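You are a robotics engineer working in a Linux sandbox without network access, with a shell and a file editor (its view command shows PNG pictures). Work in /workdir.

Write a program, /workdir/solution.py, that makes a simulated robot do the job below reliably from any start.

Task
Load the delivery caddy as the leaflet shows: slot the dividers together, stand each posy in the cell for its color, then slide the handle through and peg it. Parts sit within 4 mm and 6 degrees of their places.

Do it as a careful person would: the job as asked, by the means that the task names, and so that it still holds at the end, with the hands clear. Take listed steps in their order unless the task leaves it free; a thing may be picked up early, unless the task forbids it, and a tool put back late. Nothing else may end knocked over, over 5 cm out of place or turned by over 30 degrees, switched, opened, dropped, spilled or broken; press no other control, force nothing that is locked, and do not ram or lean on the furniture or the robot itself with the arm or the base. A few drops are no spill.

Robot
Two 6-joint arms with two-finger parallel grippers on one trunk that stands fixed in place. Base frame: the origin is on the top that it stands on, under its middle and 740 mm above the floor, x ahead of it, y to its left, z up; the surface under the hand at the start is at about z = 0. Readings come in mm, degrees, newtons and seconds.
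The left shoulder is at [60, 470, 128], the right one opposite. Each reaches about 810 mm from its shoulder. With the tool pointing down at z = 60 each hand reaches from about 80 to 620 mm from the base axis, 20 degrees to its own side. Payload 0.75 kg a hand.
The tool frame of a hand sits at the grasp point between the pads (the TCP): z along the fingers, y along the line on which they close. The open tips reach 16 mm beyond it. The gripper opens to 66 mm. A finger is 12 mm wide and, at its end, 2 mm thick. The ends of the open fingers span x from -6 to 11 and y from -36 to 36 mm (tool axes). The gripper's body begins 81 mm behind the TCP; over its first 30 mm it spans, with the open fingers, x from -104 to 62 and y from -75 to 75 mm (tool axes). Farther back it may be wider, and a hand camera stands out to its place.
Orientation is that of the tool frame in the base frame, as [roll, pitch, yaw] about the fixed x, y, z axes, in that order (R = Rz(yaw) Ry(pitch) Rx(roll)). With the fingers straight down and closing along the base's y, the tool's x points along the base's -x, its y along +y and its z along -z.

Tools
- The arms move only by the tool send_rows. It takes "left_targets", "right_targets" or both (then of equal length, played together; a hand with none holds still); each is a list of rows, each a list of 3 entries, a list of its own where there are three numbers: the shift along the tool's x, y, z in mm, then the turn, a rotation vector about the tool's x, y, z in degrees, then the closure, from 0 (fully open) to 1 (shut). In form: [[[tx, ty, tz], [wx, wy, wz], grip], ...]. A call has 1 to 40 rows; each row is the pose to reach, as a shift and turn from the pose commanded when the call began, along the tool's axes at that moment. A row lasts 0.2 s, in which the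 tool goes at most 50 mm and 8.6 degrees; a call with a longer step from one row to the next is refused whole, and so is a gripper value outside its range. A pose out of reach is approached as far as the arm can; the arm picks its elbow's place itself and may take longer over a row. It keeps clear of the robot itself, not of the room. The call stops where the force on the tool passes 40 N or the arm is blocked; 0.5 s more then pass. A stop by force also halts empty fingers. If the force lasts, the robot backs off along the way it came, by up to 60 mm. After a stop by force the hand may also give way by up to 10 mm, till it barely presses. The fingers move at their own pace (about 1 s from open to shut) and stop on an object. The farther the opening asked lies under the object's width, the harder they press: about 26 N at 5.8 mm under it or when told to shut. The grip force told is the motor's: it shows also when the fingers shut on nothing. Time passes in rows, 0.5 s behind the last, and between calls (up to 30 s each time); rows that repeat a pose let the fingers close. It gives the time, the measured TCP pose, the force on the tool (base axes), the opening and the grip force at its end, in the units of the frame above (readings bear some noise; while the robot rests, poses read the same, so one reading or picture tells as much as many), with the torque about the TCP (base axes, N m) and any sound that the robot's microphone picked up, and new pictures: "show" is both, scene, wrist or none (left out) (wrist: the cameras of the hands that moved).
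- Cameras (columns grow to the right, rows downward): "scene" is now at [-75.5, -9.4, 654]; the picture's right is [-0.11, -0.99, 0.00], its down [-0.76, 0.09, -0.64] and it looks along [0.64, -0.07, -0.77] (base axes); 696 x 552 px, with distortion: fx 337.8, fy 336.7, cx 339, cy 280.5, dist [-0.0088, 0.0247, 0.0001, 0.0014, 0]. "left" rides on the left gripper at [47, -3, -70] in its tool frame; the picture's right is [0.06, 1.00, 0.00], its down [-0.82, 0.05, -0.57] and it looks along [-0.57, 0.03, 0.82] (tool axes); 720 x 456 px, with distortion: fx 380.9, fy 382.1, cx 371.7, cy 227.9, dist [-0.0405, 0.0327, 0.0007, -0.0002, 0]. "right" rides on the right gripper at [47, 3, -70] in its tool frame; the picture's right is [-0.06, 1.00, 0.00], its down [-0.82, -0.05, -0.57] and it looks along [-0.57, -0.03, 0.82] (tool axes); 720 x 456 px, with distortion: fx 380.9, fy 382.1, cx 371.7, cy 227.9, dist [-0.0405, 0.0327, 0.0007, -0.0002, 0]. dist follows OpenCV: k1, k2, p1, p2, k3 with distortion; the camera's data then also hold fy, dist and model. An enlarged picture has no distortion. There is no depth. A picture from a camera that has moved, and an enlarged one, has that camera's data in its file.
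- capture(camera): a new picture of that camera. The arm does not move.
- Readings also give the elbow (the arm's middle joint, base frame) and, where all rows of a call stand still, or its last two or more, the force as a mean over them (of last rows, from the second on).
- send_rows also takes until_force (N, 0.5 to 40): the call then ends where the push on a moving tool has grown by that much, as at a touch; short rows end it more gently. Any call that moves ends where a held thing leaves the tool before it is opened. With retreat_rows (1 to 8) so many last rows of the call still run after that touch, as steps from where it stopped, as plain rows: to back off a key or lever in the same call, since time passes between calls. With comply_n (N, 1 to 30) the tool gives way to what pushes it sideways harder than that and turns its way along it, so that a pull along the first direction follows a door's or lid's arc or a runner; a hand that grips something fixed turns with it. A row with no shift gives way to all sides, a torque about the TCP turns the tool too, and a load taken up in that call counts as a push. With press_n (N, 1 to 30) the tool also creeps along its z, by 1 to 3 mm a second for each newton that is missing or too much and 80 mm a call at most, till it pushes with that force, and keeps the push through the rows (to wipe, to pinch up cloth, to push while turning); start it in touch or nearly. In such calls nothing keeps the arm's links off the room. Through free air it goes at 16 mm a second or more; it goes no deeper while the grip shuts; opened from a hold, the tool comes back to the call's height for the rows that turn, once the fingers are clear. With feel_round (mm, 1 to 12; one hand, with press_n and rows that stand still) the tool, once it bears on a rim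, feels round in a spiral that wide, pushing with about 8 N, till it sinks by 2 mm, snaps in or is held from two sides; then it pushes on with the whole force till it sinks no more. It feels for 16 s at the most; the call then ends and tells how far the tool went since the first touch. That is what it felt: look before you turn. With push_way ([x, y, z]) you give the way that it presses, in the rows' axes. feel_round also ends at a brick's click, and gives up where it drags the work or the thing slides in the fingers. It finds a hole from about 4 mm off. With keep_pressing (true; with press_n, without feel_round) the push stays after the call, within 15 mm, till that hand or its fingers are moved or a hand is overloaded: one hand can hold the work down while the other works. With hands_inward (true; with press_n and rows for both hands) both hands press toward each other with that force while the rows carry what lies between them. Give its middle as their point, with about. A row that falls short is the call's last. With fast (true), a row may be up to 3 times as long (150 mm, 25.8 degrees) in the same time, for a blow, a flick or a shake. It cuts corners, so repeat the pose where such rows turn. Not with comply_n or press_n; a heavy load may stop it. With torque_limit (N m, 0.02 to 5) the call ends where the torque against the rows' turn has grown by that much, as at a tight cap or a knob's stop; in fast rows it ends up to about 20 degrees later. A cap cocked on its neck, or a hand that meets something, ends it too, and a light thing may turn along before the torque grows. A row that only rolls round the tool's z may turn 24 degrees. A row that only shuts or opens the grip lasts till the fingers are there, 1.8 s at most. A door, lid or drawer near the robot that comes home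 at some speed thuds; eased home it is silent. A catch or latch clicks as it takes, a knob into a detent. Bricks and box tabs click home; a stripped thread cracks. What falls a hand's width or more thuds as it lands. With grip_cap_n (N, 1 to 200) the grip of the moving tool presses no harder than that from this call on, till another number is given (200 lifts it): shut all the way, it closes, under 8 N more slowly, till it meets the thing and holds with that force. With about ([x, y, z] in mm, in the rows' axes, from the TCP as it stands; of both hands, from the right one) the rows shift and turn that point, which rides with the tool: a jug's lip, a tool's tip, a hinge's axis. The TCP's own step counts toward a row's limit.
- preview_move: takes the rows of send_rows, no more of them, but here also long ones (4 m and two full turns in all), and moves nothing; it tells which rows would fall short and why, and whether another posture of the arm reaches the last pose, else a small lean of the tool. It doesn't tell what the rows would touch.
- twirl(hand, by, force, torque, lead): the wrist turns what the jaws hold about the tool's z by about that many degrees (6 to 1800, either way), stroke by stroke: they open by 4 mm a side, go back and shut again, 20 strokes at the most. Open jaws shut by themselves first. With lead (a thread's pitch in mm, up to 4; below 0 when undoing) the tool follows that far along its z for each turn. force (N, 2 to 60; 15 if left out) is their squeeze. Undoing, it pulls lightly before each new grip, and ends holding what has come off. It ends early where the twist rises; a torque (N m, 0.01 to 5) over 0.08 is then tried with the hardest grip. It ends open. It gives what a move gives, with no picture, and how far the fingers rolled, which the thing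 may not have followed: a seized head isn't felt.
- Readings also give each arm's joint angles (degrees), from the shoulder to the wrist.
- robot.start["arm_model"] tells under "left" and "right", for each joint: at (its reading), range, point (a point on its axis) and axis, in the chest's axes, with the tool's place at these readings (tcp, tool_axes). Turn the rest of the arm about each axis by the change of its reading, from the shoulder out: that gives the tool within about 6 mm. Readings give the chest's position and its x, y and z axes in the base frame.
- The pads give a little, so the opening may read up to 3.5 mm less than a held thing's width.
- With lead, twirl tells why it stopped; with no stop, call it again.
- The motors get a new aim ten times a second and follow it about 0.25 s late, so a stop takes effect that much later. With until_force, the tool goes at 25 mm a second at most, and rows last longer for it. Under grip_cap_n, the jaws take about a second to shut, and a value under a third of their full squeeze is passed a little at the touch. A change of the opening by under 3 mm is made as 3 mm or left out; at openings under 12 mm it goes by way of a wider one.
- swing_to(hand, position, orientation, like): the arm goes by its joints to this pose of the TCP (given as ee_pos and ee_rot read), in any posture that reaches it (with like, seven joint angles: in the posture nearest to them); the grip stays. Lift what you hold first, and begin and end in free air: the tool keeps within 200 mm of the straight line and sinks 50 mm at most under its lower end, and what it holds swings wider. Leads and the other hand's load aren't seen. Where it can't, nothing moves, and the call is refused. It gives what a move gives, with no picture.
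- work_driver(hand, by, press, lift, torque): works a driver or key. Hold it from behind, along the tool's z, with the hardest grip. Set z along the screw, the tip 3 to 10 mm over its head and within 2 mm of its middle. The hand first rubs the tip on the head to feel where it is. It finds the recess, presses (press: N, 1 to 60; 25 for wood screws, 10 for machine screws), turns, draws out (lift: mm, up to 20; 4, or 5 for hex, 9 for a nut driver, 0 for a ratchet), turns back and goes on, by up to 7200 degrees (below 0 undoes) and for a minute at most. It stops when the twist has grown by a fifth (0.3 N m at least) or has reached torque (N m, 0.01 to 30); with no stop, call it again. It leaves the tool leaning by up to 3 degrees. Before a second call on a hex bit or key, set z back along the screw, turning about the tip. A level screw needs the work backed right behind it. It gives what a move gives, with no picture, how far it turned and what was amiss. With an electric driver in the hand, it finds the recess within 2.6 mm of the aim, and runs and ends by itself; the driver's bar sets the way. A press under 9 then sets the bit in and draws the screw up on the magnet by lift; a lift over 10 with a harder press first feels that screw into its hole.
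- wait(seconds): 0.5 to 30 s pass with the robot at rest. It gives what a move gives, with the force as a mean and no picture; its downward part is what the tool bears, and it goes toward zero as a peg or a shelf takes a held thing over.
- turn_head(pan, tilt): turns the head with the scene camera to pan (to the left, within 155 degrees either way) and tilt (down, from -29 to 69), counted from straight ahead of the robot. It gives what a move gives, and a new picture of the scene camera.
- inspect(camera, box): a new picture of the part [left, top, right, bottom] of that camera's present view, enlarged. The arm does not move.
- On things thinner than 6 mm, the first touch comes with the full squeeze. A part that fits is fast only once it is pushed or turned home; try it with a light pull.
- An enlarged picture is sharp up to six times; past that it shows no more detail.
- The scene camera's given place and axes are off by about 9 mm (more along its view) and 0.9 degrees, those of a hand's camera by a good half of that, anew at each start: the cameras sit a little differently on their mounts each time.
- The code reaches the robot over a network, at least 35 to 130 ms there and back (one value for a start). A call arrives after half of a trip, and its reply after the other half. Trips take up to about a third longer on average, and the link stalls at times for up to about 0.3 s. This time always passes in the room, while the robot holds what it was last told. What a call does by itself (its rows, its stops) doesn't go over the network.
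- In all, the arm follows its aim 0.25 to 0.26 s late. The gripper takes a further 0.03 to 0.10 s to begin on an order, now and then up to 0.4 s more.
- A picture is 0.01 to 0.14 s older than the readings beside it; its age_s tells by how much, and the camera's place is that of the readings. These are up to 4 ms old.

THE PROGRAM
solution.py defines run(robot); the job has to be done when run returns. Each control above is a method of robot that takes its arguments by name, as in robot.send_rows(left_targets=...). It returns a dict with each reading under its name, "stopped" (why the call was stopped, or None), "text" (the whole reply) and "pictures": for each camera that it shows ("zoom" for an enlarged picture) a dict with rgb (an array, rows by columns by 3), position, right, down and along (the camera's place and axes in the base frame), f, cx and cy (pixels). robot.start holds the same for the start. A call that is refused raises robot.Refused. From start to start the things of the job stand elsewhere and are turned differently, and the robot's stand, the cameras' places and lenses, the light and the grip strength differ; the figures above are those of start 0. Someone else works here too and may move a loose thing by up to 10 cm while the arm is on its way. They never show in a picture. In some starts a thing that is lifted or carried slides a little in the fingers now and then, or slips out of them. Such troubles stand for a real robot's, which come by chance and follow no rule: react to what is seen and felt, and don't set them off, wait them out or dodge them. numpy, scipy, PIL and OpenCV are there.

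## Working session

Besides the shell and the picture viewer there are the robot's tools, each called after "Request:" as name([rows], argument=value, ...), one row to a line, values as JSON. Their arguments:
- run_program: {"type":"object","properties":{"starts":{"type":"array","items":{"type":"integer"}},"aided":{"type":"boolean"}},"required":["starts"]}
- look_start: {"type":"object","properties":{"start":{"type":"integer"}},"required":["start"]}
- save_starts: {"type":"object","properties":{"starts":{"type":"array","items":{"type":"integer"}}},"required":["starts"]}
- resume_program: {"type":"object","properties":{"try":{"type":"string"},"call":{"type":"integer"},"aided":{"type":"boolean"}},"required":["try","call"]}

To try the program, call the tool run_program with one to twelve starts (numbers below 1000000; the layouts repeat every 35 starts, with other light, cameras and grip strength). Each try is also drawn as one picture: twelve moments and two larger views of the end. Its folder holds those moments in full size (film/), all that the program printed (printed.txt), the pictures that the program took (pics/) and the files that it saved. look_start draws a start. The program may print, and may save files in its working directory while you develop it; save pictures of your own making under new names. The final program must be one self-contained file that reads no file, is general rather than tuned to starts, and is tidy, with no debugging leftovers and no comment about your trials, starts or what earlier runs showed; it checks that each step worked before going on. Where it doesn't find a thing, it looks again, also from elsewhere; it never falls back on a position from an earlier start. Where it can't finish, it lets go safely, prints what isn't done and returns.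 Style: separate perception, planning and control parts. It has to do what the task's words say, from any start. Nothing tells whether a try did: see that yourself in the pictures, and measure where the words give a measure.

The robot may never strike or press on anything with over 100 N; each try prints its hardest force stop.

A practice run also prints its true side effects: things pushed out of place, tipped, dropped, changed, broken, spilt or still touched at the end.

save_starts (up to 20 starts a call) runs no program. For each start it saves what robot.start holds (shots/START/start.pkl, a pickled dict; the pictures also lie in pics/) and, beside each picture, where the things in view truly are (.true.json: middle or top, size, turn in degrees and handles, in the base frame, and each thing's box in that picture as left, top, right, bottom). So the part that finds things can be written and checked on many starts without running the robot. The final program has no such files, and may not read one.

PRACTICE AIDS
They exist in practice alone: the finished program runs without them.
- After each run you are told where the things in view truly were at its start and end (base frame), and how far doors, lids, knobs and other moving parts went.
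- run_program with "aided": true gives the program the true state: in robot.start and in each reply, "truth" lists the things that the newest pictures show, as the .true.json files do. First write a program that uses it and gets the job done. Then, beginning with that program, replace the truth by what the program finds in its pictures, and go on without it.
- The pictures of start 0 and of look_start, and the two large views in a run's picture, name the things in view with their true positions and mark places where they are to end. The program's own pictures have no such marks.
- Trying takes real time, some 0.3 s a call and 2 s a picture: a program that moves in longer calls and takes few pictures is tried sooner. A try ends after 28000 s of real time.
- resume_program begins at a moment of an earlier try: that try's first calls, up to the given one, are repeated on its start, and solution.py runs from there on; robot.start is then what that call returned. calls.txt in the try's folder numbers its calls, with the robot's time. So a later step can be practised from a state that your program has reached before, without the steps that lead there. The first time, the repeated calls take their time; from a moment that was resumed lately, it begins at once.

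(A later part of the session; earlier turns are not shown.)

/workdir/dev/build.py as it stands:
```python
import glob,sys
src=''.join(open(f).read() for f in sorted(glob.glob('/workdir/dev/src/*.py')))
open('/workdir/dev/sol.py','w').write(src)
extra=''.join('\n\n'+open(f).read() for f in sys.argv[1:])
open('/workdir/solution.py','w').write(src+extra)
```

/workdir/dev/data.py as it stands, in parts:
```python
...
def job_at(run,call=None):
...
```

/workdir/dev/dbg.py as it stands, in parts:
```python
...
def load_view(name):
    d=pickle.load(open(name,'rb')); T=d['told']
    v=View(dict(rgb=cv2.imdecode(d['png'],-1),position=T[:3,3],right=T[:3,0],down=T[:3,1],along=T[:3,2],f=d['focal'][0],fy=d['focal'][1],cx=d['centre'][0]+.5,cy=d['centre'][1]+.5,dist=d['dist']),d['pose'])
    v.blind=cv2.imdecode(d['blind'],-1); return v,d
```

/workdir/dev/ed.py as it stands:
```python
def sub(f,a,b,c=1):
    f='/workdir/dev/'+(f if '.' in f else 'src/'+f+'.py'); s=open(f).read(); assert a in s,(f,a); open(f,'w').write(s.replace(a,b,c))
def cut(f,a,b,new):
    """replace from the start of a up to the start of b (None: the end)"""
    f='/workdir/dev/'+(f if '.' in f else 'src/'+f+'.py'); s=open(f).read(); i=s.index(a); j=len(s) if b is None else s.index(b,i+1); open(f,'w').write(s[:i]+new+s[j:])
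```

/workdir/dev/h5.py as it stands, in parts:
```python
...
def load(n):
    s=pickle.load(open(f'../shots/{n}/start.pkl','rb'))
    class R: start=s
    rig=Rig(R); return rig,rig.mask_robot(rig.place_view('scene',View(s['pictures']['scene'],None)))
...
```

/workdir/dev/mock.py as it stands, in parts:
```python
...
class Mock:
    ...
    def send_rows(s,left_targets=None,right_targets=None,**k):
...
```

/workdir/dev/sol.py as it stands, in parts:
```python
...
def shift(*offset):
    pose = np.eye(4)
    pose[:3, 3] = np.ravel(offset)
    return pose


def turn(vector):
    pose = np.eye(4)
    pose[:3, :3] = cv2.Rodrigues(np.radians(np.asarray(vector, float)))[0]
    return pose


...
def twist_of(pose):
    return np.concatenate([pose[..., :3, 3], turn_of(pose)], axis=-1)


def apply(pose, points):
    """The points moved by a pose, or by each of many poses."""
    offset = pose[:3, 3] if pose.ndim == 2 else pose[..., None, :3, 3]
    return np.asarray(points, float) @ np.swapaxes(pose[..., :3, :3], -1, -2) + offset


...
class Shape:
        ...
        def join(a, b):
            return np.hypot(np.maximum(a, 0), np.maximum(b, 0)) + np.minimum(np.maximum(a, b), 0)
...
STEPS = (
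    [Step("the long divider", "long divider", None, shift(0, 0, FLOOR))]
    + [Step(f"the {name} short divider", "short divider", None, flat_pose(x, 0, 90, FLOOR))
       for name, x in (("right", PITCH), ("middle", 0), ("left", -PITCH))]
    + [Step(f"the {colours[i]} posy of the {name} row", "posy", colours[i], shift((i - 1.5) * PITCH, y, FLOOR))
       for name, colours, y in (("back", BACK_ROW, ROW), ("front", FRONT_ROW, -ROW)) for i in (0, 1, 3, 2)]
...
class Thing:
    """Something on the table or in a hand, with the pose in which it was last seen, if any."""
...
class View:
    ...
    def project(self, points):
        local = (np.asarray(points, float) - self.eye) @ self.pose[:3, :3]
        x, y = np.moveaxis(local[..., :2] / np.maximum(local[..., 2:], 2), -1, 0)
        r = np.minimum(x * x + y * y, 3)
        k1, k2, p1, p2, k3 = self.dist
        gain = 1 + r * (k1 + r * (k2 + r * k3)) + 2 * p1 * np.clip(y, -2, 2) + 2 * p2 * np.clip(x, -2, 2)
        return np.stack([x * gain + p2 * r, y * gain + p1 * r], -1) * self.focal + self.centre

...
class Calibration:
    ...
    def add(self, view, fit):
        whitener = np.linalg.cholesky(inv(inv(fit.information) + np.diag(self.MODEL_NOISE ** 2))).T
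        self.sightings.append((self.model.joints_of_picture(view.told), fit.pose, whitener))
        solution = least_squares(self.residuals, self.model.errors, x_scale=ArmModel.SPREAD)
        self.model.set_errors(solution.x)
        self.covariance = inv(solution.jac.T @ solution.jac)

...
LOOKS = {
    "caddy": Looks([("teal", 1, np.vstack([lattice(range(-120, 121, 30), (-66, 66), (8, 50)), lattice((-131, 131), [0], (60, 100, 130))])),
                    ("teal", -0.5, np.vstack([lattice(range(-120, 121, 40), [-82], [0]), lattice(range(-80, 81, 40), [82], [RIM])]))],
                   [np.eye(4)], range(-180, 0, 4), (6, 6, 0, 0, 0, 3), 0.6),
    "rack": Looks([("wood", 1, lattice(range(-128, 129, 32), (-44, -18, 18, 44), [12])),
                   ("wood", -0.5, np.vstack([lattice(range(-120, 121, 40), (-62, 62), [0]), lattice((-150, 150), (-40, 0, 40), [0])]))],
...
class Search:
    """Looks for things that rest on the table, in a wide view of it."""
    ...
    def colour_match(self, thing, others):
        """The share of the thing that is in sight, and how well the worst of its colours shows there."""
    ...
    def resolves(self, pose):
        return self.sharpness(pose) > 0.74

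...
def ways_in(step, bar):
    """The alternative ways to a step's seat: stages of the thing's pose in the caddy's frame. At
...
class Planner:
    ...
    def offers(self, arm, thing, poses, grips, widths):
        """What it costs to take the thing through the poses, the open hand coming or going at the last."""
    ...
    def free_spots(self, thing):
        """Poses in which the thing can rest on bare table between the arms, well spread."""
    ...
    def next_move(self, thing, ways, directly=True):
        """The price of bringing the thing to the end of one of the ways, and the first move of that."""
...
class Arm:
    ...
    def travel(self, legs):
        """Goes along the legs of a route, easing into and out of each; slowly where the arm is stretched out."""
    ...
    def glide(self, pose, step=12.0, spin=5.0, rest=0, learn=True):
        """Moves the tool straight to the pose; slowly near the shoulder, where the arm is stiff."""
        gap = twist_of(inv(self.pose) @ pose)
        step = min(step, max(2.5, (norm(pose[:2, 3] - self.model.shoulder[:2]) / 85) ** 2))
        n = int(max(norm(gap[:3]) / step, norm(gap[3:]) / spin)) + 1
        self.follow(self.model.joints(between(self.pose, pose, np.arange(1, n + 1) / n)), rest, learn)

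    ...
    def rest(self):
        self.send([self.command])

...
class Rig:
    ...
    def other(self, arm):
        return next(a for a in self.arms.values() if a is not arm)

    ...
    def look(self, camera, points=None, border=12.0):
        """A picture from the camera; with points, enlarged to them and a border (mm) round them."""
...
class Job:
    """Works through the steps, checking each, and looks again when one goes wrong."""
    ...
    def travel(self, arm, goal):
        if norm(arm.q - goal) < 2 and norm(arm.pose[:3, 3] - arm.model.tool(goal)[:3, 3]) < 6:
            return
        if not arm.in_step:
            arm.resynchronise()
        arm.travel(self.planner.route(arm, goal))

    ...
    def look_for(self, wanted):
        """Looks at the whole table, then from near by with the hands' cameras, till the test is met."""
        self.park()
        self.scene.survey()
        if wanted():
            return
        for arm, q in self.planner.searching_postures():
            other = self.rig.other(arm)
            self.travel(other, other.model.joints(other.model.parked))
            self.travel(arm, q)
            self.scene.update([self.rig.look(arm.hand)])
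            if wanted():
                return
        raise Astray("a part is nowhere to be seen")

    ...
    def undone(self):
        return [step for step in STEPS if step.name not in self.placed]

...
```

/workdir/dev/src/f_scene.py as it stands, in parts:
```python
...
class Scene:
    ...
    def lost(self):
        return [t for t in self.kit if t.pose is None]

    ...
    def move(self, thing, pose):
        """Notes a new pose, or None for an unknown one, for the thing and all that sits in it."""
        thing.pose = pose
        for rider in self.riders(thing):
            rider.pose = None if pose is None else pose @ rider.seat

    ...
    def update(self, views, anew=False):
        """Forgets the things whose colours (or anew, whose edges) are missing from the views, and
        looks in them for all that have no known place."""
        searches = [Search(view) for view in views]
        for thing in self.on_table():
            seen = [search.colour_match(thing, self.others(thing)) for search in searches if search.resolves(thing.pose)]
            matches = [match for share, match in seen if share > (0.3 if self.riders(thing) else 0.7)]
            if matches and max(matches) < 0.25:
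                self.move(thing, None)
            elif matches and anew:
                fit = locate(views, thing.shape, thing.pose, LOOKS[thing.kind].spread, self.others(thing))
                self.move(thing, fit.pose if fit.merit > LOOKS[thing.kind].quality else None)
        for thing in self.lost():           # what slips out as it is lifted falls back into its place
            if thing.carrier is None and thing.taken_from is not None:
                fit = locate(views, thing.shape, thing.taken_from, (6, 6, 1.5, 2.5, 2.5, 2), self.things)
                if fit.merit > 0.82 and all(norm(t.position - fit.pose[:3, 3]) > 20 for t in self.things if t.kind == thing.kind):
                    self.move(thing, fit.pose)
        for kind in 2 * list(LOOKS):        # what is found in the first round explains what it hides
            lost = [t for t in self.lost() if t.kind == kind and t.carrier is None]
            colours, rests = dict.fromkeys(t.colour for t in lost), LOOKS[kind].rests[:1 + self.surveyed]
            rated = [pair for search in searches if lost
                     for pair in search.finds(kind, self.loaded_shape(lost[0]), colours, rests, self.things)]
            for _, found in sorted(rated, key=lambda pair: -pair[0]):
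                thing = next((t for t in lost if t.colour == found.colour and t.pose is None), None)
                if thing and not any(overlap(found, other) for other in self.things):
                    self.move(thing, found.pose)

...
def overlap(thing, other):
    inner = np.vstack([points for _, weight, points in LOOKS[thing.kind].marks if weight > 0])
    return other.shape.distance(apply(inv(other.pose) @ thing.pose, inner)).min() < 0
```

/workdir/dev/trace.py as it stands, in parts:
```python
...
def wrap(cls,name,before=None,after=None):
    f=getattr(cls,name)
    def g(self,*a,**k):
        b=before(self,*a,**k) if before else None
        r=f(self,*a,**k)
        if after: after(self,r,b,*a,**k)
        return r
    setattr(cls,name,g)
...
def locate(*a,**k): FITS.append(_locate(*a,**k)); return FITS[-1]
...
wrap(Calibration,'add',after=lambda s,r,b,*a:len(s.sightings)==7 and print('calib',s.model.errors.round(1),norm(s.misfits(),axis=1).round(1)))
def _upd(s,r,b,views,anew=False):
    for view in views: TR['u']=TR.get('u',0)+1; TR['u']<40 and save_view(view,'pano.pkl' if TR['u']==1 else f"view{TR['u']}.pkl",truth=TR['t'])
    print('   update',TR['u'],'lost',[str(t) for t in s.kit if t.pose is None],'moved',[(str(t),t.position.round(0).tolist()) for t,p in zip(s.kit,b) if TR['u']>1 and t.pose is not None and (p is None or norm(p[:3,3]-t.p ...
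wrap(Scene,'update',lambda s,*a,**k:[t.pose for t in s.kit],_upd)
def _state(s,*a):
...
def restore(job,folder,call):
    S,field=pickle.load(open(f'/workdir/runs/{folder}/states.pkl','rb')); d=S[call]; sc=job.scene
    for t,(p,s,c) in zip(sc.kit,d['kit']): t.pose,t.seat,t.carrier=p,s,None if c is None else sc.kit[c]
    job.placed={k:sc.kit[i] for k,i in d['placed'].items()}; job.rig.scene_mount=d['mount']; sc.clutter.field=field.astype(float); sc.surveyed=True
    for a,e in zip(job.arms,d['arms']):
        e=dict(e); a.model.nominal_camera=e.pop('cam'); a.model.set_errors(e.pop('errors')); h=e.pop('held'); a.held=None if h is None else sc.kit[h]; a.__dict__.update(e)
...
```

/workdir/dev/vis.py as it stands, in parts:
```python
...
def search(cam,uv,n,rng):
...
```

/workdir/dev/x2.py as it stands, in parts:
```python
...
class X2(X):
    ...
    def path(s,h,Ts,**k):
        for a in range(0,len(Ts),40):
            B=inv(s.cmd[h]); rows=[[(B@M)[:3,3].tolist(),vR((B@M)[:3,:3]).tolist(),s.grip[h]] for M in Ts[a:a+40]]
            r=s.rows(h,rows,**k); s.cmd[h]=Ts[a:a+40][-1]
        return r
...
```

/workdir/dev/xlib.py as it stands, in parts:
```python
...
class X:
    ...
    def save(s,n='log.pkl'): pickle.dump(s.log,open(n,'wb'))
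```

Request:
run_program(starts=[311,318,337,325,332,306], aided=true)

```text
start 311: the program ran to its end; ended at 1022 s after 427 calls; force stops 0; side effects: none; picture: runs/024_start311/film.png
truly, at the start (base frame, mm): delivery caddy middle [351.0, 44.0, 87.0], turned -90.0 degrees; long divider middle [412.0, 343.0, 28.0], turned 2.0 degrees; short divider middle [338.0, 304.0, 28.0], turned 2.0 degrees; short divider middle [488.0, 309.0, 28.0], turned 2.0 degrees; short divider middle [415.0, 271.0, 28.0], turned 2.0 degrees; table posy middle [583.0, -265.0, 62.0], turned 105.0 degrees; table posy middle [166.0, -163.0, 62.0], turned -91.0 degrees; table posy middle [366.0, -259.0, 62.0], turned -16.0 degrees; table posy middle [137.0, 184.0, 62.0], turned 1.0 degrees; table posy middle [433.0, -178.0, 62.0], turned 110.0 degrees; table posy middle [489.0, -328.0, 62.0], turned 14.0 degrees; table posy middle [165.0, 101.0, 62.0], turned -55.0 degrees; table posy middle [241.0, -340.0, 62.0], turned -178.0 degrees; handle bar middle [234.0, -67.0, 9.0], turned -89.0 degrees; handle peg middle [366.0, 404.0, 8.0], turned -96.0 degrees; handle peg middle [481.0, 202.0, 8.0], turned 152.0 degrees
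truly, at the end (base frame, mm): delivery caddy middle [351.0, 44.0, 87.0], turned -90.0 degrees; long divider middle [351.0, 44.0, 32.0], turned -90.0 degrees; short divider middle [350.0, -20.0, 32.0], turned 0.0 degrees; short divider middle [482.0, 294.0, 20.0], turned 2.0 degrees; short divider middle [351.0, 44.0, 32.0], turned 0.0 degrees; table posy middle [583.0, -265.0, 62.0], turned 105.0 degrees; table posy middle [166.0, -163.0, 62.0], turned -91.0 degrees; table posy middle [366.0, -259.0, 62.0], turned -16.0 degrees; table posy middle [137.0, 184.0, 62.0], turned 1.0 degrees; table posy middle [433.0, -178.0, 62.0], turned 110.0 degrees; table posy middle [489.0, -328.0, 62.0], turned 14.0 degrees; table posy middle [165.0, 101.0, 62.0], turned -55.0 degrees; table posy middle [241.0, -340.0, 62.0], turned -178.0 degrees; handle bar middle [234.0, -67.0, 9.0], turned -89.0 degrees; handle peg middle [366.0, 404.0, 8.0], turned -96.0 degrees; handle peg middle [481.0, 202.0, 8.0], turned 152.0 degrees
7 setbacks; Not done: the left short divider, the yellow posy of the back row, the pink posy of the back row, th done 423 227 1622 (0.94, 581)

start 318: the program ran to its end; ended at 1053 s after 685 calls; force stops 0; side effects: none; picture: runs/024_start318/film.png
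truly, at the start (base frame, mm): delivery caddy middle [345.0, 80.0, 87.0], turned -90.0 degrees; long divider middle [452.0, 409.0, 28.0], turned -3.0 degrees; short divider middle [376.0, 377.0, 28.0], turned -3.0 degrees; short divider middle [525.0, 369.0, 28.0], turned -3.0 degrees; short divider middle [449.0, 337.0, 28.0], turned -3.0 degrees; table posy middle [171.0, -189.0, 62.0], turned 8.0 degrees; table posy middle [294.0, -133.0, 62.0], turned 82.0 degrees; table posy middle [366.0, -121.0, 62.0], turned 88.0 degrees; table posy middle [513.0, -193.0, 62.0], turned 79.0 degrees; table posy middle [657.0, -240.0, 62.0], turned 109.0 degrees; table posy middle [473.0, -73.0, 62.0], turned 171.0 degrees; table posy middle [469.0, 115.0, 62.0], turned -175.0 degrees; table posy middle [400.0, -252.0, 62.0], turned 84.0 degrees; handle bar middle [126.0, 103.0, 9.0], turned 70.0 degrees; handle peg middle [338.0, 247.0, 8.0], turned -24.0 degrees; handle peg middle [417.0, 260.0, 8.0], turned 84.0 degrees
truly, at the end (base frame, mm): delivery caddy middle [345.0, 80.0, 87.0], turned -90.0 degrees; long divider middle [345.0, 80.0, 32.0], turned -90.0 degrees; short divider middle [345.0, 16.0, 32.0], turned 0.0 degrees; short divider middle [345.0, 143.0, 32.0], turned 0.0 degrees; short divider middle [345.0, 80.0, 32.0], turned 0.0 degrees; table posy middle [376.0, 112.0, 72.0], turned 38.0 degrees; table posy middle [378.0, 47.0, 72.0], turned 93.0 degrees; table posy middle [376.0, -16.0, 72.0], turned 67.0 degrees; table posy middle [314.0, -15.0, 72.0], turned 0.0 degrees; table posy middle [377.0, 173.0, 72.0], turned 157.0 degrees; table posy middle [314.0, 174.0, 72.0], turned 172.0 degrees; table posy middle [314.0, 110.0, 72.0], turned -40.0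 degrees; table posy middle [314.0, 48.0, 72.0], turned 125.0 degrees; handle bar middle [345.0, 79.0, 151.0], turned 90.0 degrees; handle peg middle [345.0, -67.0, 157.0], turned 14.0 degrees; handle peg middle [344.0, 224.0, 157.0], turned 42.0 degrees
3 setbacks; The caddy is loaded. done 679 292 1805 (0.9, 375)

start 337: the program ran to its end; ended at 877 s after 649 calls; force stops 0; side effects: none; picture: runs/024_start337/film.png
truly, at the start (base frame, mm): delivery caddy middle [327.0, 20.0, 87.0], turned -92.0 degrees; long divider middle [408.0, 364.0, 28.0], turned 11.0 degrees; short divider middle [342.0, 314.0, 28.0], turned 11.0 degrees; short divider middle [489.0, 343.0, 28.0], turned 11.0 degrees; short divider middle [422.0, 294.0, 28.0], turned 11.0 degrees; table posy middle [531.0, -347.0, 62.0], turned 166.0 degrees; table posy middle [300.0, -231.0, 62.0], turned -98.0 degrees; table posy middle [569.0, -242.0, 62.0], turned 37.0 degrees; table posy middle [213.0, -189.0, 62.0], turned -97.0 degrees; table posy middle [143.0, -95.0, 62.0], turned -172.0 degrees; table posy middle [470.0, 33.0, 62.0], turned -167.0 degrees; table posy middle [394.0, -192.0, 62.0], turned 67.0 degrees; table posy middle [354.0, -339.0, 62.0], turned -114.0 degrees; handle bar middle [214.0, 24.0, 9.0], turned -87.0 degrees; handle peg middle [255.0, 217.0, 8.0], turned 2.0 degrees; handle peg middle [457.0, 200.0, 8.0], turned 124.0 degrees
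truly, at the end (base frame, mm): delivery caddy middle [327.0, 20.0, 87.0], turned -92.0 degrees; long divider middle [327.0, 20.0, 32.0], turned -92.0 degrees; short divider middle [325.0, -44.0, 32.0], turned -2.0 degrees; short divider middle [330.0, 83.0, 32.0], turned -2.0 degrees; short divider middle [328.0, 19.0, 32.0], turned -2.0 degrees; table posy middle [299.0, 115.0, 72.0], turned 96.0 degrees; table posy middle [297.0, 51.0, 72.0], turned -152.0 degrees; table posy middle [296.0, -11.0, 72.0], turned -83.0 degrees; table posy middle [293.0, -74.0, 72.0], turned -120.0 degrees; table posy middle [363.0, 114.0, 72.0], turned -138.0 degrees; table posy middle [360.0, 51.0, 72.0], turned -170.0 degrees; table posy middle [360.0, -11.0, 72.0], turned -47.0 degrees; table posy middle [357.0, -75.0, 72.0], turned -149.0 degrees; handle bar middle [327.0, 20.0, 151.0], turned -92.0 degrees; handle peg middle [333.0, 165.0, 157.0], turned -16.0 degrees; handle peg middle [321.0, -126.0, 157.0], turned -167.0 degrees
3 setbacks; The caddy is loaded. done 643 273 1663 (0.92, 749)

start 325: the program ran to its end; ended at 848 s after 583 calls; force stops 0; side effects: none; picture: runs/024_start325/film.png
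truly, at the start (base frame, mm): delivery caddy middle [342.0, 21.0, 87.0], turned -85.0 degrees; long divider middle [420.0, 372.0, 28.0], turned 9.0 degrees; short divider middle [351.0, 325.0, 28.0], turned 9.0 degrees; short divider middle [499.0, 349.0, 28.0], turned 9.0 degrees; short divider middle [431.0, 301.0, 28.0], turned 9.0 degrees; table posy middle [568.0, -255.0, 62.0], turned 45.0 degrees; table posy middle [233.0, -319.0, 62.0], turned -30.0 degrees; table posy middle [667.0, -296.0, 62.0], turned 0.0 degrees; table posy middle [75.0, -297.0, 62.0], turned 71.0 degrees; table posy middle [151.0, -65.0, 62.0], turned 127.0 degrees; table posy middle [381.0, -310.0, 62.0], turned 99.0 degrees; table posy middle [382.0, -196.0, 62.0], turned 68.0 degrees; table posy middle [116.0, -194.0, 62.0], turned 102.0 degrees; handle bar middle [229.0, 13.0, 9.0], turned -88.0 degrees; handle peg middle [122.0, 106.0, 8.0], turned -165.0 degrees; handle peg middle [439.0, 192.0, 8.0], turned 75.0 degrees
truly, at the end (base frame, mm): delivery caddy middle [342.0, 21.0, 87.0], turned -85.0 degrees; long divider middle [342.0, 21.0, 32.0], turned -85.0 degrees; short divider middle [347.0, -42.0, 32.0], turned 5.0 degrees; short divider middle [342.0, 21.0, 32.0], turned 5.0 degrees; short divider middle [337.0, 85.0, 32.0], turned 5.0 degrees; table posy middle [301.0, 114.0, 72.0], turned 93.0 degrees; table posy middle [307.0, 50.0, 72.0], turned 47.0 degrees; table posy middle [313.0, -12.0, 72.0], turned 16.0 degrees; table posy middle [319.0, -76.0, 72.0], turned 44.0 degrees; table posy middle [365.0, 119.0, 72.0], turned 82.0 degrees; table posy middle [371.0, 56.0, 72.0], turned 154.0 degrees; table posy middle [376.0, -7.0, 72.0], turned 63.0 degrees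; table posy middle [382.0, -71.0, 72.0], turned 96.0 degrees; handle bar middle [342.0, 22.0, 151.0], turned -85.0 degrees; handle peg middle [329.0, 167.0, 157.0], turned 4.0 degrees; handle peg middle [355.0, -124.0, 157.0], turned 141.0 degrees
2 setbacks; The caddy is loaded. done 577 250 1583 (0.93, 476)

start 332: the program ran to its end; ended at 836 s after 602 calls; force stops 0; side effects: none; picture: runs/024_start332/film.png
truly, at the start (base frame, mm): delivery caddy middle [319.0, 1.0, 87.0], turned -87.0 degrees; long divider middle [350.0, 281.0, 28.0], turned 0.0 degrees; short divider middle [275.0, 245.0, 28.0], turned 0.0 degrees; short divider middle [425.0, 245.0, 28.0], turned 0.0 degrees; short divider middle [350.0, 209.0, 28.0], turned 0.0 degrees; table posy middle [227.0, -358.0, 62.0], turned -71.0 degrees; table posy middle [116.0, -9.0, 62.0], turned -96.0 degrees; table posy middle [405.0, -337.0, 62.0], turned 89.0 degrees; table posy middle [242.0, -186.0, 62.0], turned -176.0 degrees; table posy middle [115.0, -243.0, 62.0], turned 175.0 degrees; table posy middle [347.0, -204.0, 62.0], turned -51.0 degrees; table posy middle [131.0, -331.0, 62.0], turned -91.0 degrees; table posy middle [579.0, -295.0, 62.0], turned 42.0 degrees; handle bar middle [182.0, -33.0, 9.0], turned -88.0 degrees; handle peg middle [100.0, 310.0, 8.0], turned 168.0 degrees; handle peg middle [227.0, 332.0, 8.0], turned 6.0 degrees
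truly, at the end (base frame, mm): delivery caddy middle [319.0, 1.0, 87.0], turned -87.0 degrees; long divider middle [318.0, 1.0, 32.0], turned -87.0 degrees; short divider middle [322.0, -62.0, 32.0], turned 3.0 degrees; short divider middle [318.0, 1.0, 32.0], turned 3.0 degrees; short divider middle [316.0, 64.0, 32.0], turned 3.0 degrees; table posy middle [283.0, 95.0, 72.0], turned 63.0 degrees; table posy middle [351.0, -30.0, 72.0], turned -113.0 degrees; table posy middle [355.0, -93.0, 72.0], turned 62.0 degrees; table posy middle [346.0, 95.0, 72.0], turned -177.0 degrees; table posy middle [292.0, -95.0, 72.0], turned 148.0 degrees; table posy middle [348.0, 34.0, 72.0], turned -29.0 degrees; table posy middle [286.0, 30.0, 72.0], turned 133.0 degrees; table posy middle [290.0, -31.0, 72.0], turned 45.0 degrees; handle bar middle [318.0, 0.0, 151.0], turned -87.0 degrees; handle peg middle [327.0, -146.0, 157.0], turned -30.0 degrees; handle peg middle [310.0, 145.0, 157.0], turned 4.0 degrees
2 setbacks; The caddy is loaded. done 596 250 1586 (0.92, 789)

start 306: the program ran to its end; ended at 873 s after 660 calls; force stops 0; side effects: none; picture: runs/024_start306/film.png
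truly, at the start (base frame, mm): delivery caddy middle [345.0, 30.0, 87.0], turned -90.0 degrees; long divider middle [388.0, 340.0, 28.0], turned 0.0 degrees; short divider middle [313.0, 305.0, 28.0], turned 0.0 degrees; short divider middle [463.0, 304.0, 28.0], turned 0.0 degrees; short divider middle [388.0, 268.0, 28.0], turned 0.0 degrees; table posy middle [451.0, -296.0, 62.0], turned 118.0 degrees; table posy middle [473.0, 14.0, 62.0], turned -104.0 degrees; table posy middle [262.0, -225.0, 62.0], turned 167.0 degrees; table posy middle [101.0, -211.0, 62.0], turned -92.0 degrees; table posy middle [348.0, -308.0, 62.0], turned -157.0 degrees; table posy middle [433.0, -213.0, 62.0], turned 179.0 degrees; table posy middle [470.0, -84.0, 62.0], turned -33.0 degrees; table posy middle [199.0, -350.0, 62.0], turned 14.0 degrees; handle bar middle [146.0, 29.0, 9.0], turned -116.0 degrees; handle peg middle [299.0, 398.0, 8.0], turned 24.0 degrees; handle peg middle [437.0, 399.0, 8.0], turned -58.0 degrees
truly, at the end (base frame, mm): delivery caddy middle [345.0, 29.0, 87.0], turned -90.0 degrees; long divider middle [345.0, 29.0, 32.0], turned -90.0 degrees; short divider middle [346.0, 93.0, 32.0], turned 0.0 degrees; short divider middle [344.0, -35.0, 32.0], turned 0.0 degrees; short divider middle [345.0, 29.0, 32.0], turned 0.0 degrees; table posy middle [313.0, 124.0, 72.0], turned -122.0 degrees; table posy middle [314.0, 59.0, 72.0], turned 16.0 degrees; table posy middle [375.0, -65.0, 72.0], turned 147.0 degrees; table posy middle [376.0, 123.0, 72.0], turned -153.0 degrees; table posy middle [313.0, -64.0, 72.0], turned -177.0 degrees; table posy middle [378.0, 60.0, 72.0], turned -139.0 degrees; table posy middle [377.0, -3.0, 72.0], turned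 -104.0 degrees; table posy middle [314.0, -2.0, 72.0], turned 64.0 degrees; handle bar middle [346.0, 28.0, 151.0], turned -90.0 degrees; handle peg middle [347.0, 173.0, 157.0], turned 14.0 degrees; handle peg middle [345.0, -118.0, 157.0], turned 46.0 degrees
5 setbacks; The caddy is loaded. done 654 288 1691 (0.91, 782)
```

```bash
cd /workdir; for r in runs/024*; do echo $r; grep -E "INJECT|Setback|NOT FOUND|WIGGLE|update" $r/out.txt | cut -c1-190 | head -24; done; ls runs/024_start311/film | tail -3
```

```text
runs/024_start306
   update 1 lost [] moved []
!! INJECT drop short divider
Setback: the short divider slipped out of the left hand.
   update 4 lost [] moved [('short divider', [316.0, 293.0, 5.0])]
!! INJECT drop pink posy
   NOT FOUND pink posy [(0.4, 64), (0.49, 103), (0.47, 95), (0.46, 93), (0.49, 68), (0.47, 94), (0.38, 70), (0.52, 95), (0.42, 89)] call 256 o 31 
Setback: the pink posy is not made out in the fingers.
   update 7 lost [] moved []
Setback: the right arm stopped: stopped in row 1 (right hand): the arm was blocked (hand on something outside); the commanded pose is now the measured one.
   update 10 lost [] moved []
!! INJECT drop peg
Setback: the peg slipped out of the left hand.
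   update 13 lost [] moved [('peg', [376.0, 420.0, 8.0])]
   NOT FOUND peg [(0.1, 28), (0.36, 58)] call 562 o 85 
Setback: the peg is not where it was expected.
   update 16 lost [] moved [('peg', [500.0, 374.0, 8.0])]
   update 17 lost [] moved []
runs/024_start311
   update 1 lost [] moved []
!! INJECT drop short divider
Setback: the short divider slipped out of the left hand.
   update 4 lost [] moved [('short divider', [496.0, 310.0, 5.0])]
!! INJECT drop short divider
Setback: the short divider slipped out of the left hand.
   update 7 lost ['short divider'] moved []
   update 8 lost ['short divider'] moved [('rack', [421.0, 307.0, 1.0])]
   update 9 lost ['short divider'] moved []
   update 10 lost ['yellow posy', 'short divider'] moved []
   update 11 lost ['yellow posy', 'short divider'] moved []
   update 12 lost ['yellow posy', 'short divider'] moved []
   update 13 lost ['yellow posy', 'short divider'] moved []
   update 14 lost ['yellow posy', 'short divider'] moved []
   update 15 lost ['pink posy', 'short divider'] moved [('yellow posy', [443.0, -184.0, 0.0])]
   update 16 lost ['pink posy', 'short divider'] moved []
   update 17 lost ['pink posy', 'short divider'] moved []
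   update 18 lost ['pink posy', 'short divider'] moved []
   update 19 lost ['pink posy', 'short divider'] moved []
Setback: a part is nowhere to be seen.
   update 22 lost ['short divider'] moved [('pink posy', [501.0, -334.0, -0.0])]
   update 23 lost ['short divider'] moved []
   update 24 lost ['short divider'] moved []
   update 25 lost ['yellow posy', 'short divider'] moved []
runs/024_start318
   update 1 lost ['peg'] moved []
!! INJECT drop short divider
Setback: the short divider slipped out of the left hand.
   update 4 lost ['peg'] moved [('short divider', [449.0, 328.0, 6.0])]
   update 5 lost ['peg'] moved []
!! INJECT drop short divider
Setback: the short divider slipped out of the left hand.
   update 8 lost ['peg'] moved [('short divider', [517.0, 361.0, 6.0])]
   update 9 lost ['peg'] moved []
   update 10 lost ['peg'] moved []
   update 11 lost ['peg'] moved []
   update 12 lost ['peg'] moved []
   update 13 lost ['peg'] moved []
   update 14 lost [] moved [('peg', [417.0, 250.0, 8.0])]
!! INJECT drop peg
Setback: the peg slipped out of the left hand.
   update 17 lost [] moved [('peg', [311.0, 244.0, 8.0])]
runs/024_start325
   update 1 lost ['peg'] moved []
!! INJECT drop short divider
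Setback: the short divider slipped out of the left hand.
   update 4 lost [] moved [('peg', [462.0, 186.0, 8.0]), ('short divider', [454.0, 300.0, 6.0])]
!! INJECT drop pink posy
!! INJECT drop peg
Setback: the peg slipped out of the right hand.
   update 7 lost [] moved [('peg', [171.0, 6.0, 8.0])]
runs/024_start332
   update 1 lost [] moved []
!! INJECT drop short divider
Setback: the short divider slipped out of the left hand.
   update 4 lost [] moved [('short divider', [351.0, 225.0, 6.0])]
!! INJECT drop yellow posy
!! INJECT drop peg
Setback: the peg slipped out of the right hand.
   update 7 lost [] moved [('peg', [183.0, 60.0, 8.0])]
runs/024_start337
   update 1 lost ['peg'] moved []
!! INJECT drop short divider
Setback: the short divider slipped out of the left hand.
   update 4 lost [] moved [('peg', [457.0, 192.0, 8.0]), ('short divider', [411.0, 285.0, 7.0])]
!! INJECT drop white posy
Setback: the right arm stopped: out of reach.
   update 7 lost [] moved []
!! INJECT drop peg
Setback: the peg slipped out of the left hand.
   update 10 lost [] moved [('peg', [146.0, -74.0, 8.0])]
09_744s.png
10_888s.png
11_1022s.png
```

```bash
cd /workdir/dev; python3 build.py dbg.py; cat > _t.py <<'EOF'
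from data import *
v,d=load_view('/workdir/runs/024_start311/view8.pkl')
p=v.project([(482,294,20)])[0].astype(int)
a=v.rgb[p[1]-130:p[1]+230,max(0,p[0]-260):p[0]+160]
b=load_view('/workdir/runs/024_start311/view10.pkl')[0].rgb
a=cv2.resize(a,None,fx=456/a.shape[0],fy=456/a.shape[0])
Image.fromarray(np.hstack([a[:456],b[:456]])).save('m.png')
EOF
python3 _t.py
```

```text
(no output)
```

View /workdir/dev/m.png

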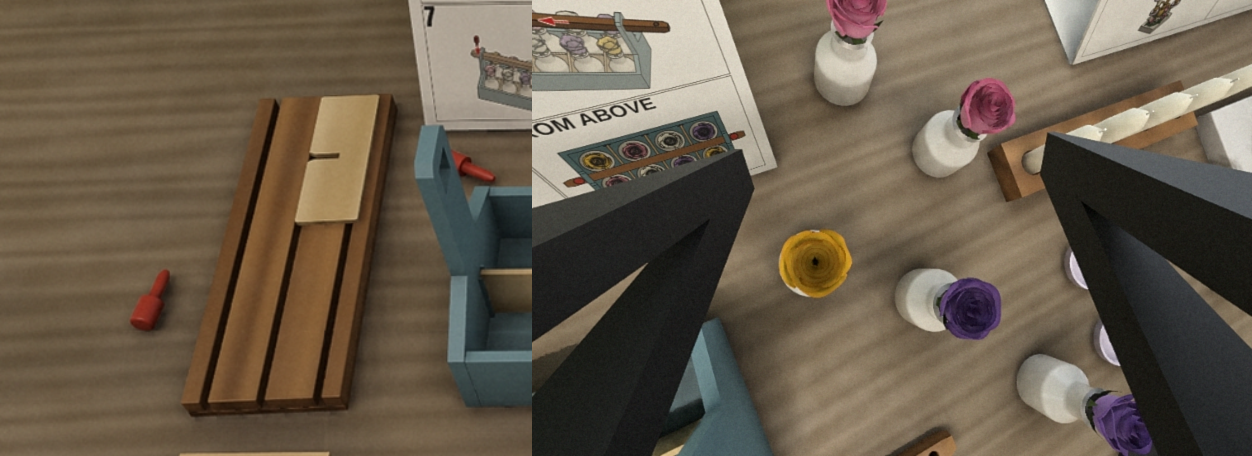

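```bash
cd /workdir/dev; cat > _e.py <<'EOF'
from ed import *
cut('f_scene','''        for thing in self.lost():           # what slips''','''        for kind in 2 * list(LOOKS):''','''        self.seek(searches)

    def seek_on_rack(self, views, divider):
        """A divider that slips out as it is lifted falls back into its groove, or topples beside it."""
        fits = [locate(views, divider.shape, divider.taken_from @ shift(z * Z) @ turn(roll * X), (6, 6, 1.5, 2.5, 2.5, 2), self.things)
                for z, roll in ((0, 0), (13, 90), (13, -90))]
        best = max(fits, key=lambda fit: fit.merit)
        if best.merit > 0.82 and not any(overlap(Thing(divider.kind, best.pose), t) for t in self.things if t.kind == divider.kind):
            self.move(divider, best.pose)

    def seek(self, searches):
        for thing in self.lost():
            if "divider" in thing.kind and thing.carrier is None and thing.taken_from is not None:
                self.seek_on_rack([search.view for search in searches], thing)
''')
sub('i_job','''            self.scene.update([self.rig.look(arm.hand)])
''','''            self.scene.seek([Search(self.rig.look(arm.hand))])
''')
sub('trace.py','''def _upd(s,r,b,views,anew=False):
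    for view in views:''','''def _upd(s,r,b,searches):
    for view in [x.view for x in searches]:''')
sub('trace.py',"wrap(Scene,'update'","wrap(Scene,'seek'")
EOF
python3 _e.py; sed -n 74,112p src/f_scene.py; python3 build.py dbg.py; cat > _t.py <<'EOF'
from data import *
run='/workdir/runs/024_start311'; r=os.path.basename(run); S,_=pickle.load(open(run+'/states.pkl','rb'))
ks=sorted(S); kk=[k for k in ks if any(p is None for p,s,c in S[k]['kit'][14:])]; k=kk[1]
job=job_at(r,k); sc=job.scene; i=next(i for i in range(14,18) if sc.kit[i].pose is None); t=sc.kit[i]
t.taken_from=P=S[ks[ks.index(k)-1]]['kit'][i][0]
for vs in ((5,6,7),(8,),(9,)):
    views=[load_view(f'{run}/view{n}.pkl')[0] for n in vs]
    for z,roll in ((0,0),(13,90),(13,-90)):
        Q=P@shift(z*Z)@turn(roll*X); f=locate(views,t.shape,Q,(6,6,1.5,2.5,2.5,2),sc.things)
        print(vs,roll,round(f.merit,2),f.count,round(f.share,2),twist_of(inv(Q)@f.pose).round(1),apply(f.pose,(0,0,22)).round(1))
sc.seek([Search(load_view(f'{run}/view8.pkl')[0])]); print(t.pose)
p,m=job.planner.next_move(t,ways_in(STEPS[3],None)); print(p,m)
EOF
python3 _t.py; grep -n "update" mock.py
```

```text
    def update(self, views, anew=False):
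        """Forgets the things whose colours (or anew, whose edges) are missing from the views, and
        looks in them for all that have no known place."""
        searches = [Search(view) for view in views]
        for thing in self.on_table():
            seen = [search.colour_match(thing, self.others(thing)) for search in searches if search.resolves(thing.pose)]
            matches = [match for share, match in seen if share > (0.3 if self.riders(thing) else 0.7)]
            if matches and max(matches) < 0.25:
                self.move(thing, None)
            elif matches and anew:
                fit = locate(views, thing.shape, thing.pose, LOOKS[thing.kind].spread, self.others(thing))
                self.move(thing, fit.pose if fit.merit > LOOKS[thing.kind].quality else None)
        self.seek(searches)

    def seek_on_rack(self, views, divider):
        """A divider that slips out as it is lifted falls back into its groove, or topples beside it."""
        fits = [locate(views, divider.shape, divider.taken_from @ shift(z * Z) @ turn(roll * X), (6, 6, 1.5, 2.5, 2.5, 2), self.things)
                for z, roll in ((0, 0), (13, 90), (13, -90))]
        best = max(fits, key=lambda fit: fit.merit)
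        if best.merit > 0.82 and not any(overlap(Thing(divider.kind, best.pose), t) for t in self.things if t.kind == divider.kind):
            self.move(divider, best.pose)

    def seek(self, searches):
        for thing in self.lost():
            if "divider" in thing.kind and thing.carrier is None and thing.taken_from is not None:
                self.seek_on_rack([search.view for search in searches], thing)
        for kind in 2 * list(LOOKS):        # what is found in the first round explains what it hides
            lost = [t for t in self.lost() if t.kind == kind and t.carrier is None]
            colours, rests = dict.fromkeys(t.colour for t in lost), LOOKS[kind].rests[:1 + self.surveyed]
            rated = [pair for search in searches if lost
                     for pair in search.finds(kind, self.loaded_shape(lost[0]), colours, rests, self.things)]
            for _, found in sorted(rated, key=lambda pair: -pair[0]):
                thing = next((t for t in lost if t.colour == found.colour and t.pose is None), None)
                if thing and not any(overlap(found, other) for other in self.things):
                    self.move(thing, found.pose)

    def survey(self):
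        """Takes in the whole table; the arms have to be out of the way."""
        view = self.rig.panorama()
(5, 6, 7) 0 0.41 197 0.58 [-0.1  5.3  0.7  1.3 -0.2  0.9] [496.2 314.3  27.6]
(5, 6, 7) 90 0.8 509 0.97 [-6.8  1.5 -1.2 -1.1  0.8  0.6] [490.6 288.8  19.1]
(5, 6, 7) -90 0.6 279 0.65 [-1.5  1.6  7.2 -5.6 -0.9  0.2] [493.7 339.   15. ]
(8,) 0 0.48 97 0.67 [-10.8  -6.4  -0.6   2.4  -1.9   0.1] [485.3 301.9  26. ]
(8,) 90 0.69 186 0.9 [-5.2 -0.3 -2.1 -0.9  0.8  0.6] [492.1 289.9  17.2]
(8,) -90 0.66 169 0.84 [-3.9 -0.   2.4  4.6 -1.3  1.2] [491.4 334.   20.4]
(9,) 0 0.39 82 0.68 [-5.5  6.6 -0.3 -0.2 -0.9 -0.7] [490.5 316.1  26.7]
(9,) 90 0.69 187 0.9 [-5.2 -0.3 -2.1 -0.9  0.8  0.6] [492.1 289.9  17.2]
(9,) -90 0.65 167 0.84 [-3.2 -0.   2.4  4.7 -1.4  1.5] [492.  334.   20.4]
None
38:    def update(sc,view=None,anew=False):
47:        update(sc)
52:    Scene.update,Scene.survey,Scene.find=update,survey,find; Scene.glance=lambda *a:None; Scene.caddy_views=lambda *a:[]Traceback (most recent call last):
  File "/workdir/dev/_t.py", line 12, in <module>
    p,m=job.planner.next_move(t,ways_in(STEPS[3],None)); print(p,m)
        ~~~~~~~~~~~~~~~~~~~~~^^^^^^^^^^^^^^^^^^^^^^^^^^
  File "/workdir/solution.py", line 1330, in next_move
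    starts = self.pickups(thing, thing.pose, arms)
  File "/workdir/solution.py", line 1349, in pickups
    offers = {arm: self.rest_offers(arm, thing, pose, grips.poses, grips.widths) for arm in arms}
                   ~~~~~~~~~~~~~~~~^^^^^^^^^^^^^^^^^^^^^^^^^^^^^^^^^^^^^^^^^^^^^
  File "/workdir/solution.py", line 1298, in rest_offers
    return self.offers(arm, thing, [self.lift(thing) @ pose, pose], grips, widths)
                                    ~~~~~~~~~~~~~~~~~^~~~~~
ValueError: matmul: Input operand 1 does not have enough dimensions (has 0, gufunc core with signature (n?,k),(k,m?)->(n?,m?) requires 1)
```

```bash
cd /workdir/dev; cat > _t.py <<'EOF'
from data import *
def test(run,k,i,P,ns,tag):
    r=os.path.basename(run); job=job_at(r,k); sc=job.scene; t=sc.kit[i]
    for n in ns:
        s=Search(load_view(f'{run}/view{n}.pkl')[0]); out=[]
        for z,roll in ((0,0),(13,90),(13,-90)):
            Q=P@shift(z*Z)@turn(roll*X); f=locate([s.view],t.shape,Q,(5,5,1.5,2,2,3),sc.things)
            out.append('m%.2f c%.2f s%.1f'%(f.merit,s.colour_match(Thing(t.kind,f.pose),sc.things)[1],f.share))
        print(r[-3:],tag,t.kind[:5],n,s.resolves(P),' | '.join(out))
for run in sorted(glob.glob('/workdir/runs/023*'))+['/workdir/runs/024_start311']:
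    S,_=pickle.load(open(run+'/states.pkl','rb')); ks=sorted(S); kk=[k for k in ks if any(p is None for p,s,c in S[k]['kit'][14:])]
    k=kk['311' in run]; ns=(5,7,8) if '311' in run else (2,4,5)
    for i in range(14,18):
        p,s,c=S[k]['kit'][i]
        if p is None: test(run,k,i,S[ks[ks.index(k)-1]]['kit'][i][0],ns,'THERE')
        elif c==0: test(run,k,i,S[ks[0]]['kit'][i][0],ns[::2],'gone ')
EOF
python3 _t.py
```

```text
272 THERE long  2 True m0.82 c0.69 s0.5 | m0.81 c0.42 s0.4 | m0.67 c0.00 s0.5
272 THERE long  4 True m0.93 c0.47 s0.7 | m0.55 c0.33 s0.7 | m0.46 c0.40 s1.0
272 THERE long  5 True m0.94 c0.38 s0.7 | m0.58 c0.13 s0.8 | m0.45 c0.53 s0.9
276 gone  long  2 True m0.42 c0.00 s0.2 | m0.57 c0.00 s0.2 | m0.43 c0.00 s0.3
276 gone  long  5 True m0.67 c0.00 s0.7 | m0.57 c0.12 s0.8 | m0.48 c0.02 s0.9
276 gone  short 2 True m0.00 c0.00 s0.0 | m0.00 c0.00 s0.0 | m0.00 c0.00 s0.0
276 gone  short 5 True m0.69 c0.00 s0.7 | m0.38 c0.00 s0.9 | m0.54 c0.00 s1.0
276 THERE short 2 True m0.93 c0.29 s0.5 | m0.53 c0.00 s0.5 | m0.49 c0.13 s0.5
276 THERE short 4 True m0.91 c0.45 s0.6 | m0.57 c0.11 s0.8 | m0.53 c0.43 s0.9
276 THERE short 5 True m0.90 c0.14 s0.7 | m0.48 c0.00 s0.7 | m0.57 c0.23 s1.0
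276 gone  short 2 True m0.46 c0.00 s0.1 | m0.00 c0.00 s0.0 | m0.00 c0.00 s0.0
276 gone  short 5 True m0.71 c0.00 s0.7 | m0.53 c0.18 s0.7 | m0.40 c0.00 s1.0
280 gone  long  2 True m0.56 c0.00 s0.2 | m0.60 c0.36 s0.4 | m0.48 c0.00 s0.3
280 gone  long  5 True m0.69 c0.00 s0.7 | m0.58 c0.27 s0.8 | m0.46 c0.02 s0.9
280 gone  short 2 True m0.00 c0.00 s0.0 | m0.00 c0.00 s0.0 | m0.00 c0.00 s0.0
280 gone  short 5 True m0.76 c0.00 s0.7 | m0.43 c0.00 s0.8 | m0.54 c0.00 s1.0
280 THERE short 2 True m0.94 c0.41 s0.5 | m0.56 c0.27 s0.6 | m0.62 c0.00 s0.7
280 THERE short 4 True m0.90 c0.61 s0.7 | m0.57 c0.00 s0.9 | m0.60 c0.55 s0.9
280 THERE short 5 True m0.89 c0.54 s0.7 | m0.63 c0.00 s0.9 | m0.60 c0.47 s0.9
280 gone  short 2 True m0.45 c0.01 s0.2 | m0.38 c0.00 s0.3 | m0.36 c0.25 s0.3
280 gone  short 5 True m0.73 c0.00 s0.7 | m0.45 c0.00 s0.7 | m0.46 c0.03 s1.0
283 THERE long  2 True m0.90 c0.78 s0.6 | m0.79 c0.14 s0.5 | m0.65 c0.01 s0.5
283 THERE long  4 True m0.90 c0.66 s0.7 | m0.63 c0.21 s0.7 | m0.57 c0.57 s0.5
283 THERE long  5 True m0.88 c0.63 s0.7 | m0.63 c0.23 s0.8 | m0.59 c0.46 s0.5
291 gone  long  2 True m0.62 c0.00 s0.5 | m0.63 c0.00 s0.7 | m0.56 c0.00 s0.5
291 gone  long  5 True m0.70 c0.19 s0.7 | m0.64 c0.44 s0.7 | m0.46 c0.07 s0.9
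291 THERE short 2 True m0.94 c0.54 s0.6 | m0.61 c0.22 s0.6 | m0.74 c0.00 s0.7
291 THERE short 4 True m0.91 c0.59 s0.7 | m0.61 c0.06 s0.6 | m0.62 c0.46 s0.9
291 THERE short 5 True m0.91 c0.58 s0.7 | m0.62 c0.00 s0.6 | m0.66 c0.43 s0.8
302 THERE long  2 True m0.88 c0.70 s0.5 | m0.73 c0.00 s0.5 | m0.66 c0.10 s0.5
302 THERE long  4 True m0.89 c0.39 s0.7 | m0.67 c0.14 s0.7 | m0.47 c0.51 s1.0
302 THERE long  5 True m0.91 c0.33 s0.7 | m0.68 c0.01 s0.7 | m0.44 c0.46 s1.0
311 gone  long  5 True m0.48 c0.00 s0.2 | m0.60 c0.00 s0.3 | m0.37 c0.00 s0.2
311 gone  long  8 True m0.67 c0.07 s0.7 | m0.63 c0.00 s0.7 | m0.48 c0.07 s0.9
311 gone  short 5 True m0.00 c0.00 s0.0 | m0.00 c0.00 s0.0 | m0.00 c0.00 s0.0
311 gone  short 8 True m0.71 c0.00 s0.7 | m0.40 c0.00 s0.9 | m0.52 c0.00 s1.0
311 THERE short 5 True m0.36 c0.00 s0.5 | m0.92 c0.50 s0.6 | m0.45 c0.00 s0.4
311 THERE short 7 True m0.65 c0.02 s0.6 | m0.75 c0.43 s0.9 | m0.66 c0.00 s0.8
311 THERE short 8 True m0.45 c0.56 s0.7 | m0.69 c0.57 s0.9 | m0.64 c0.00 s0.8
311 gone  short 5 True m0.35 c0.00 s0.2 | m0.18 c0.00 s0.2 | m0.42 c0.02 s0.1
311 gone  short 8 True m0.74 c0.02 s1.0 | m0.55 c0.08 s0.6 | m0.51 c0.35 s0.9
```

```bash
cd /workdir/dev; cat > _e.py <<'EOF'
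from ed import *
cut('f_scene','''    def seek_on_rack(''','''        for kind in 2 * list(LOOKS):''','''    def seek_on_rack(self, searches, divider):
        """A divider that slips out as it is lifted falls back into its groove, or topples beside it."""
        rated = [(0.82, None)]
        for search, (z, roll) in itertools.product(searches, ((0, 0), (13, 90), (13, -90))):
            pose = divider.taken_from @ shift(z * Z) @ turn(roll * X)
            fit = locate([search.view], divider.shape, pose, (5, 5, 1.5, 2, 2, 3), self.things)
            found = Thing(divider.kind, fit.pose)
            if fit.share > 0.4 and not any(overlap(found, other) for other in self.things if other.kind != "rack"):
                rated.append((fit.merit + 0.3 * search.colour_match(found, self.things)[1], fit.pose))
        self.move(divider, max(rated, key=lambda pair: pair[0])[1])

    def seek(self, searches):
        for thing in self.lost():
            if "divider" in thing.kind and thing.carrier is None and thing.taken_from is not None:
                self.seek_on_rack(searches, thing)
''')
EOF
python3 _e.py; python3 build.py dbg.py; cat > _t.py <<'EOF'
from data import *
for run in sorted(glob.glob('/workdir/runs/023*'))+['/workdir/runs/024_start311']:
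    S,_=pickle.load(open(run+'/states.pkl','rb')); ks=sorted(S); kk=[k for k in ks if any(p is None for p,s,c in S[k]['kit'][14:])]
    k=kk['311' in run]; ns=(5,6,7) if '311' in run else (2,3,4)
    job=job_at(os.path.basename(run),k); sc=job.scene; i=next(i for i in range(14,18) if sc.kit[i].pose is None); t=sc.kit[i]
    t.taken_from=P=S[ks[ks.index(k)-1]]['kit'][i][0]
    sc.seek_on_rack([Search(load_view(f'{run}/view{n}.pkl')[0]) for n in ns],t)
    p,m=job.planner.next_move(t,ways_in(job.undone()[0],None)); print(run[-3:],twist_of(inv(P)@t.pose).round(0),round(p,1),m and (m.arm.hand,m.width))
EOF
python3 _t.py
```

```text
272 [ 2. -1.  0.  2.  0.  0.] 0.8 ('left', np.float64(4.0))
276 [ 5.  1.  0. -0.  1.  0.] 0.9 ('left', np.float64(4.0))
280 [ 1.  2.  0. -2. -0. -0.] 1.2 ('left', np.float64(4.0))
283 [-7.  6. -0.  2. -1. -0.] 0.6 ('left', np.float64(4.0))
291 [ 0.  7. -0.  3.  1. -0.] 1.3 ('left', np.float64(4.0))
302 [-5.  6. -0.  2. -1. -0.] 0.7 ('left', np.float64(4.0))
311 [-6.  1. 14. 88.  0.  1.] 40.0 ('left', np.float64(44.0))
```

```bash
cd /workdir/dev; cat > inj3.py <<'EOF'
import random as _rnd
_I={'done':set(),'mode':_rnd.choice(['rack','table']),'div':_rnd.choice([0,1,2,3]),'posy':_rnd.choice(range(4,12))}
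_pick=Job.pick
def _drop(self,arm,c0):
    print('!! INJECT drop',arm.held,_I['mode'])
    for c in (c0,1): self.rig.robot.send_rows(**{arm.hand+'_targets':[[[0,0,0],[0,0,0],c]]*2})
    arm.rest()
def pick(self,thing,arm,*a):
    _pick(self,thing,arm,*a); n=len(self.placed)
    if 'divider' in thing.kind and 'd' not in _I['done'] and n==(3 if _I['mode']=='rack' else _I['div']):
        _I['done'].add('d')
        if _I['mode']=='rack': arm.glide(shift(7*thing.pose[:3,1])@arm.pose)
        else:
            for spot in self.planner.free_spots(thing):
                P=spot@turn(-90*X)@shift(0,-22,50); o=self.planner.offers(arm,thing,[P,P],inv(arm.hold)[None],np.array([4.]))
                if np.isfinite(o.prices).any(): self.travel(arm,o.postures[o.prices.argmin(),0]); break
        _drop(self,arm,0.7)
    if thing.kind=='posy' and 'p' not in _I['done'] and n==_I['posy']:
        _I['done'].add('p'); arm.glide(shift(30*Z)@arm.pose); _drop(self,arm,0)
    if thing.kind=='bar' and 'b' not in _I['done']:
        _I['done'].add('b'); _drop(self,arm,0.4)
Job.pick=pick
EOF
python3 build.py dbg.py trace.py inj3.py
```

```text
(no output)
```

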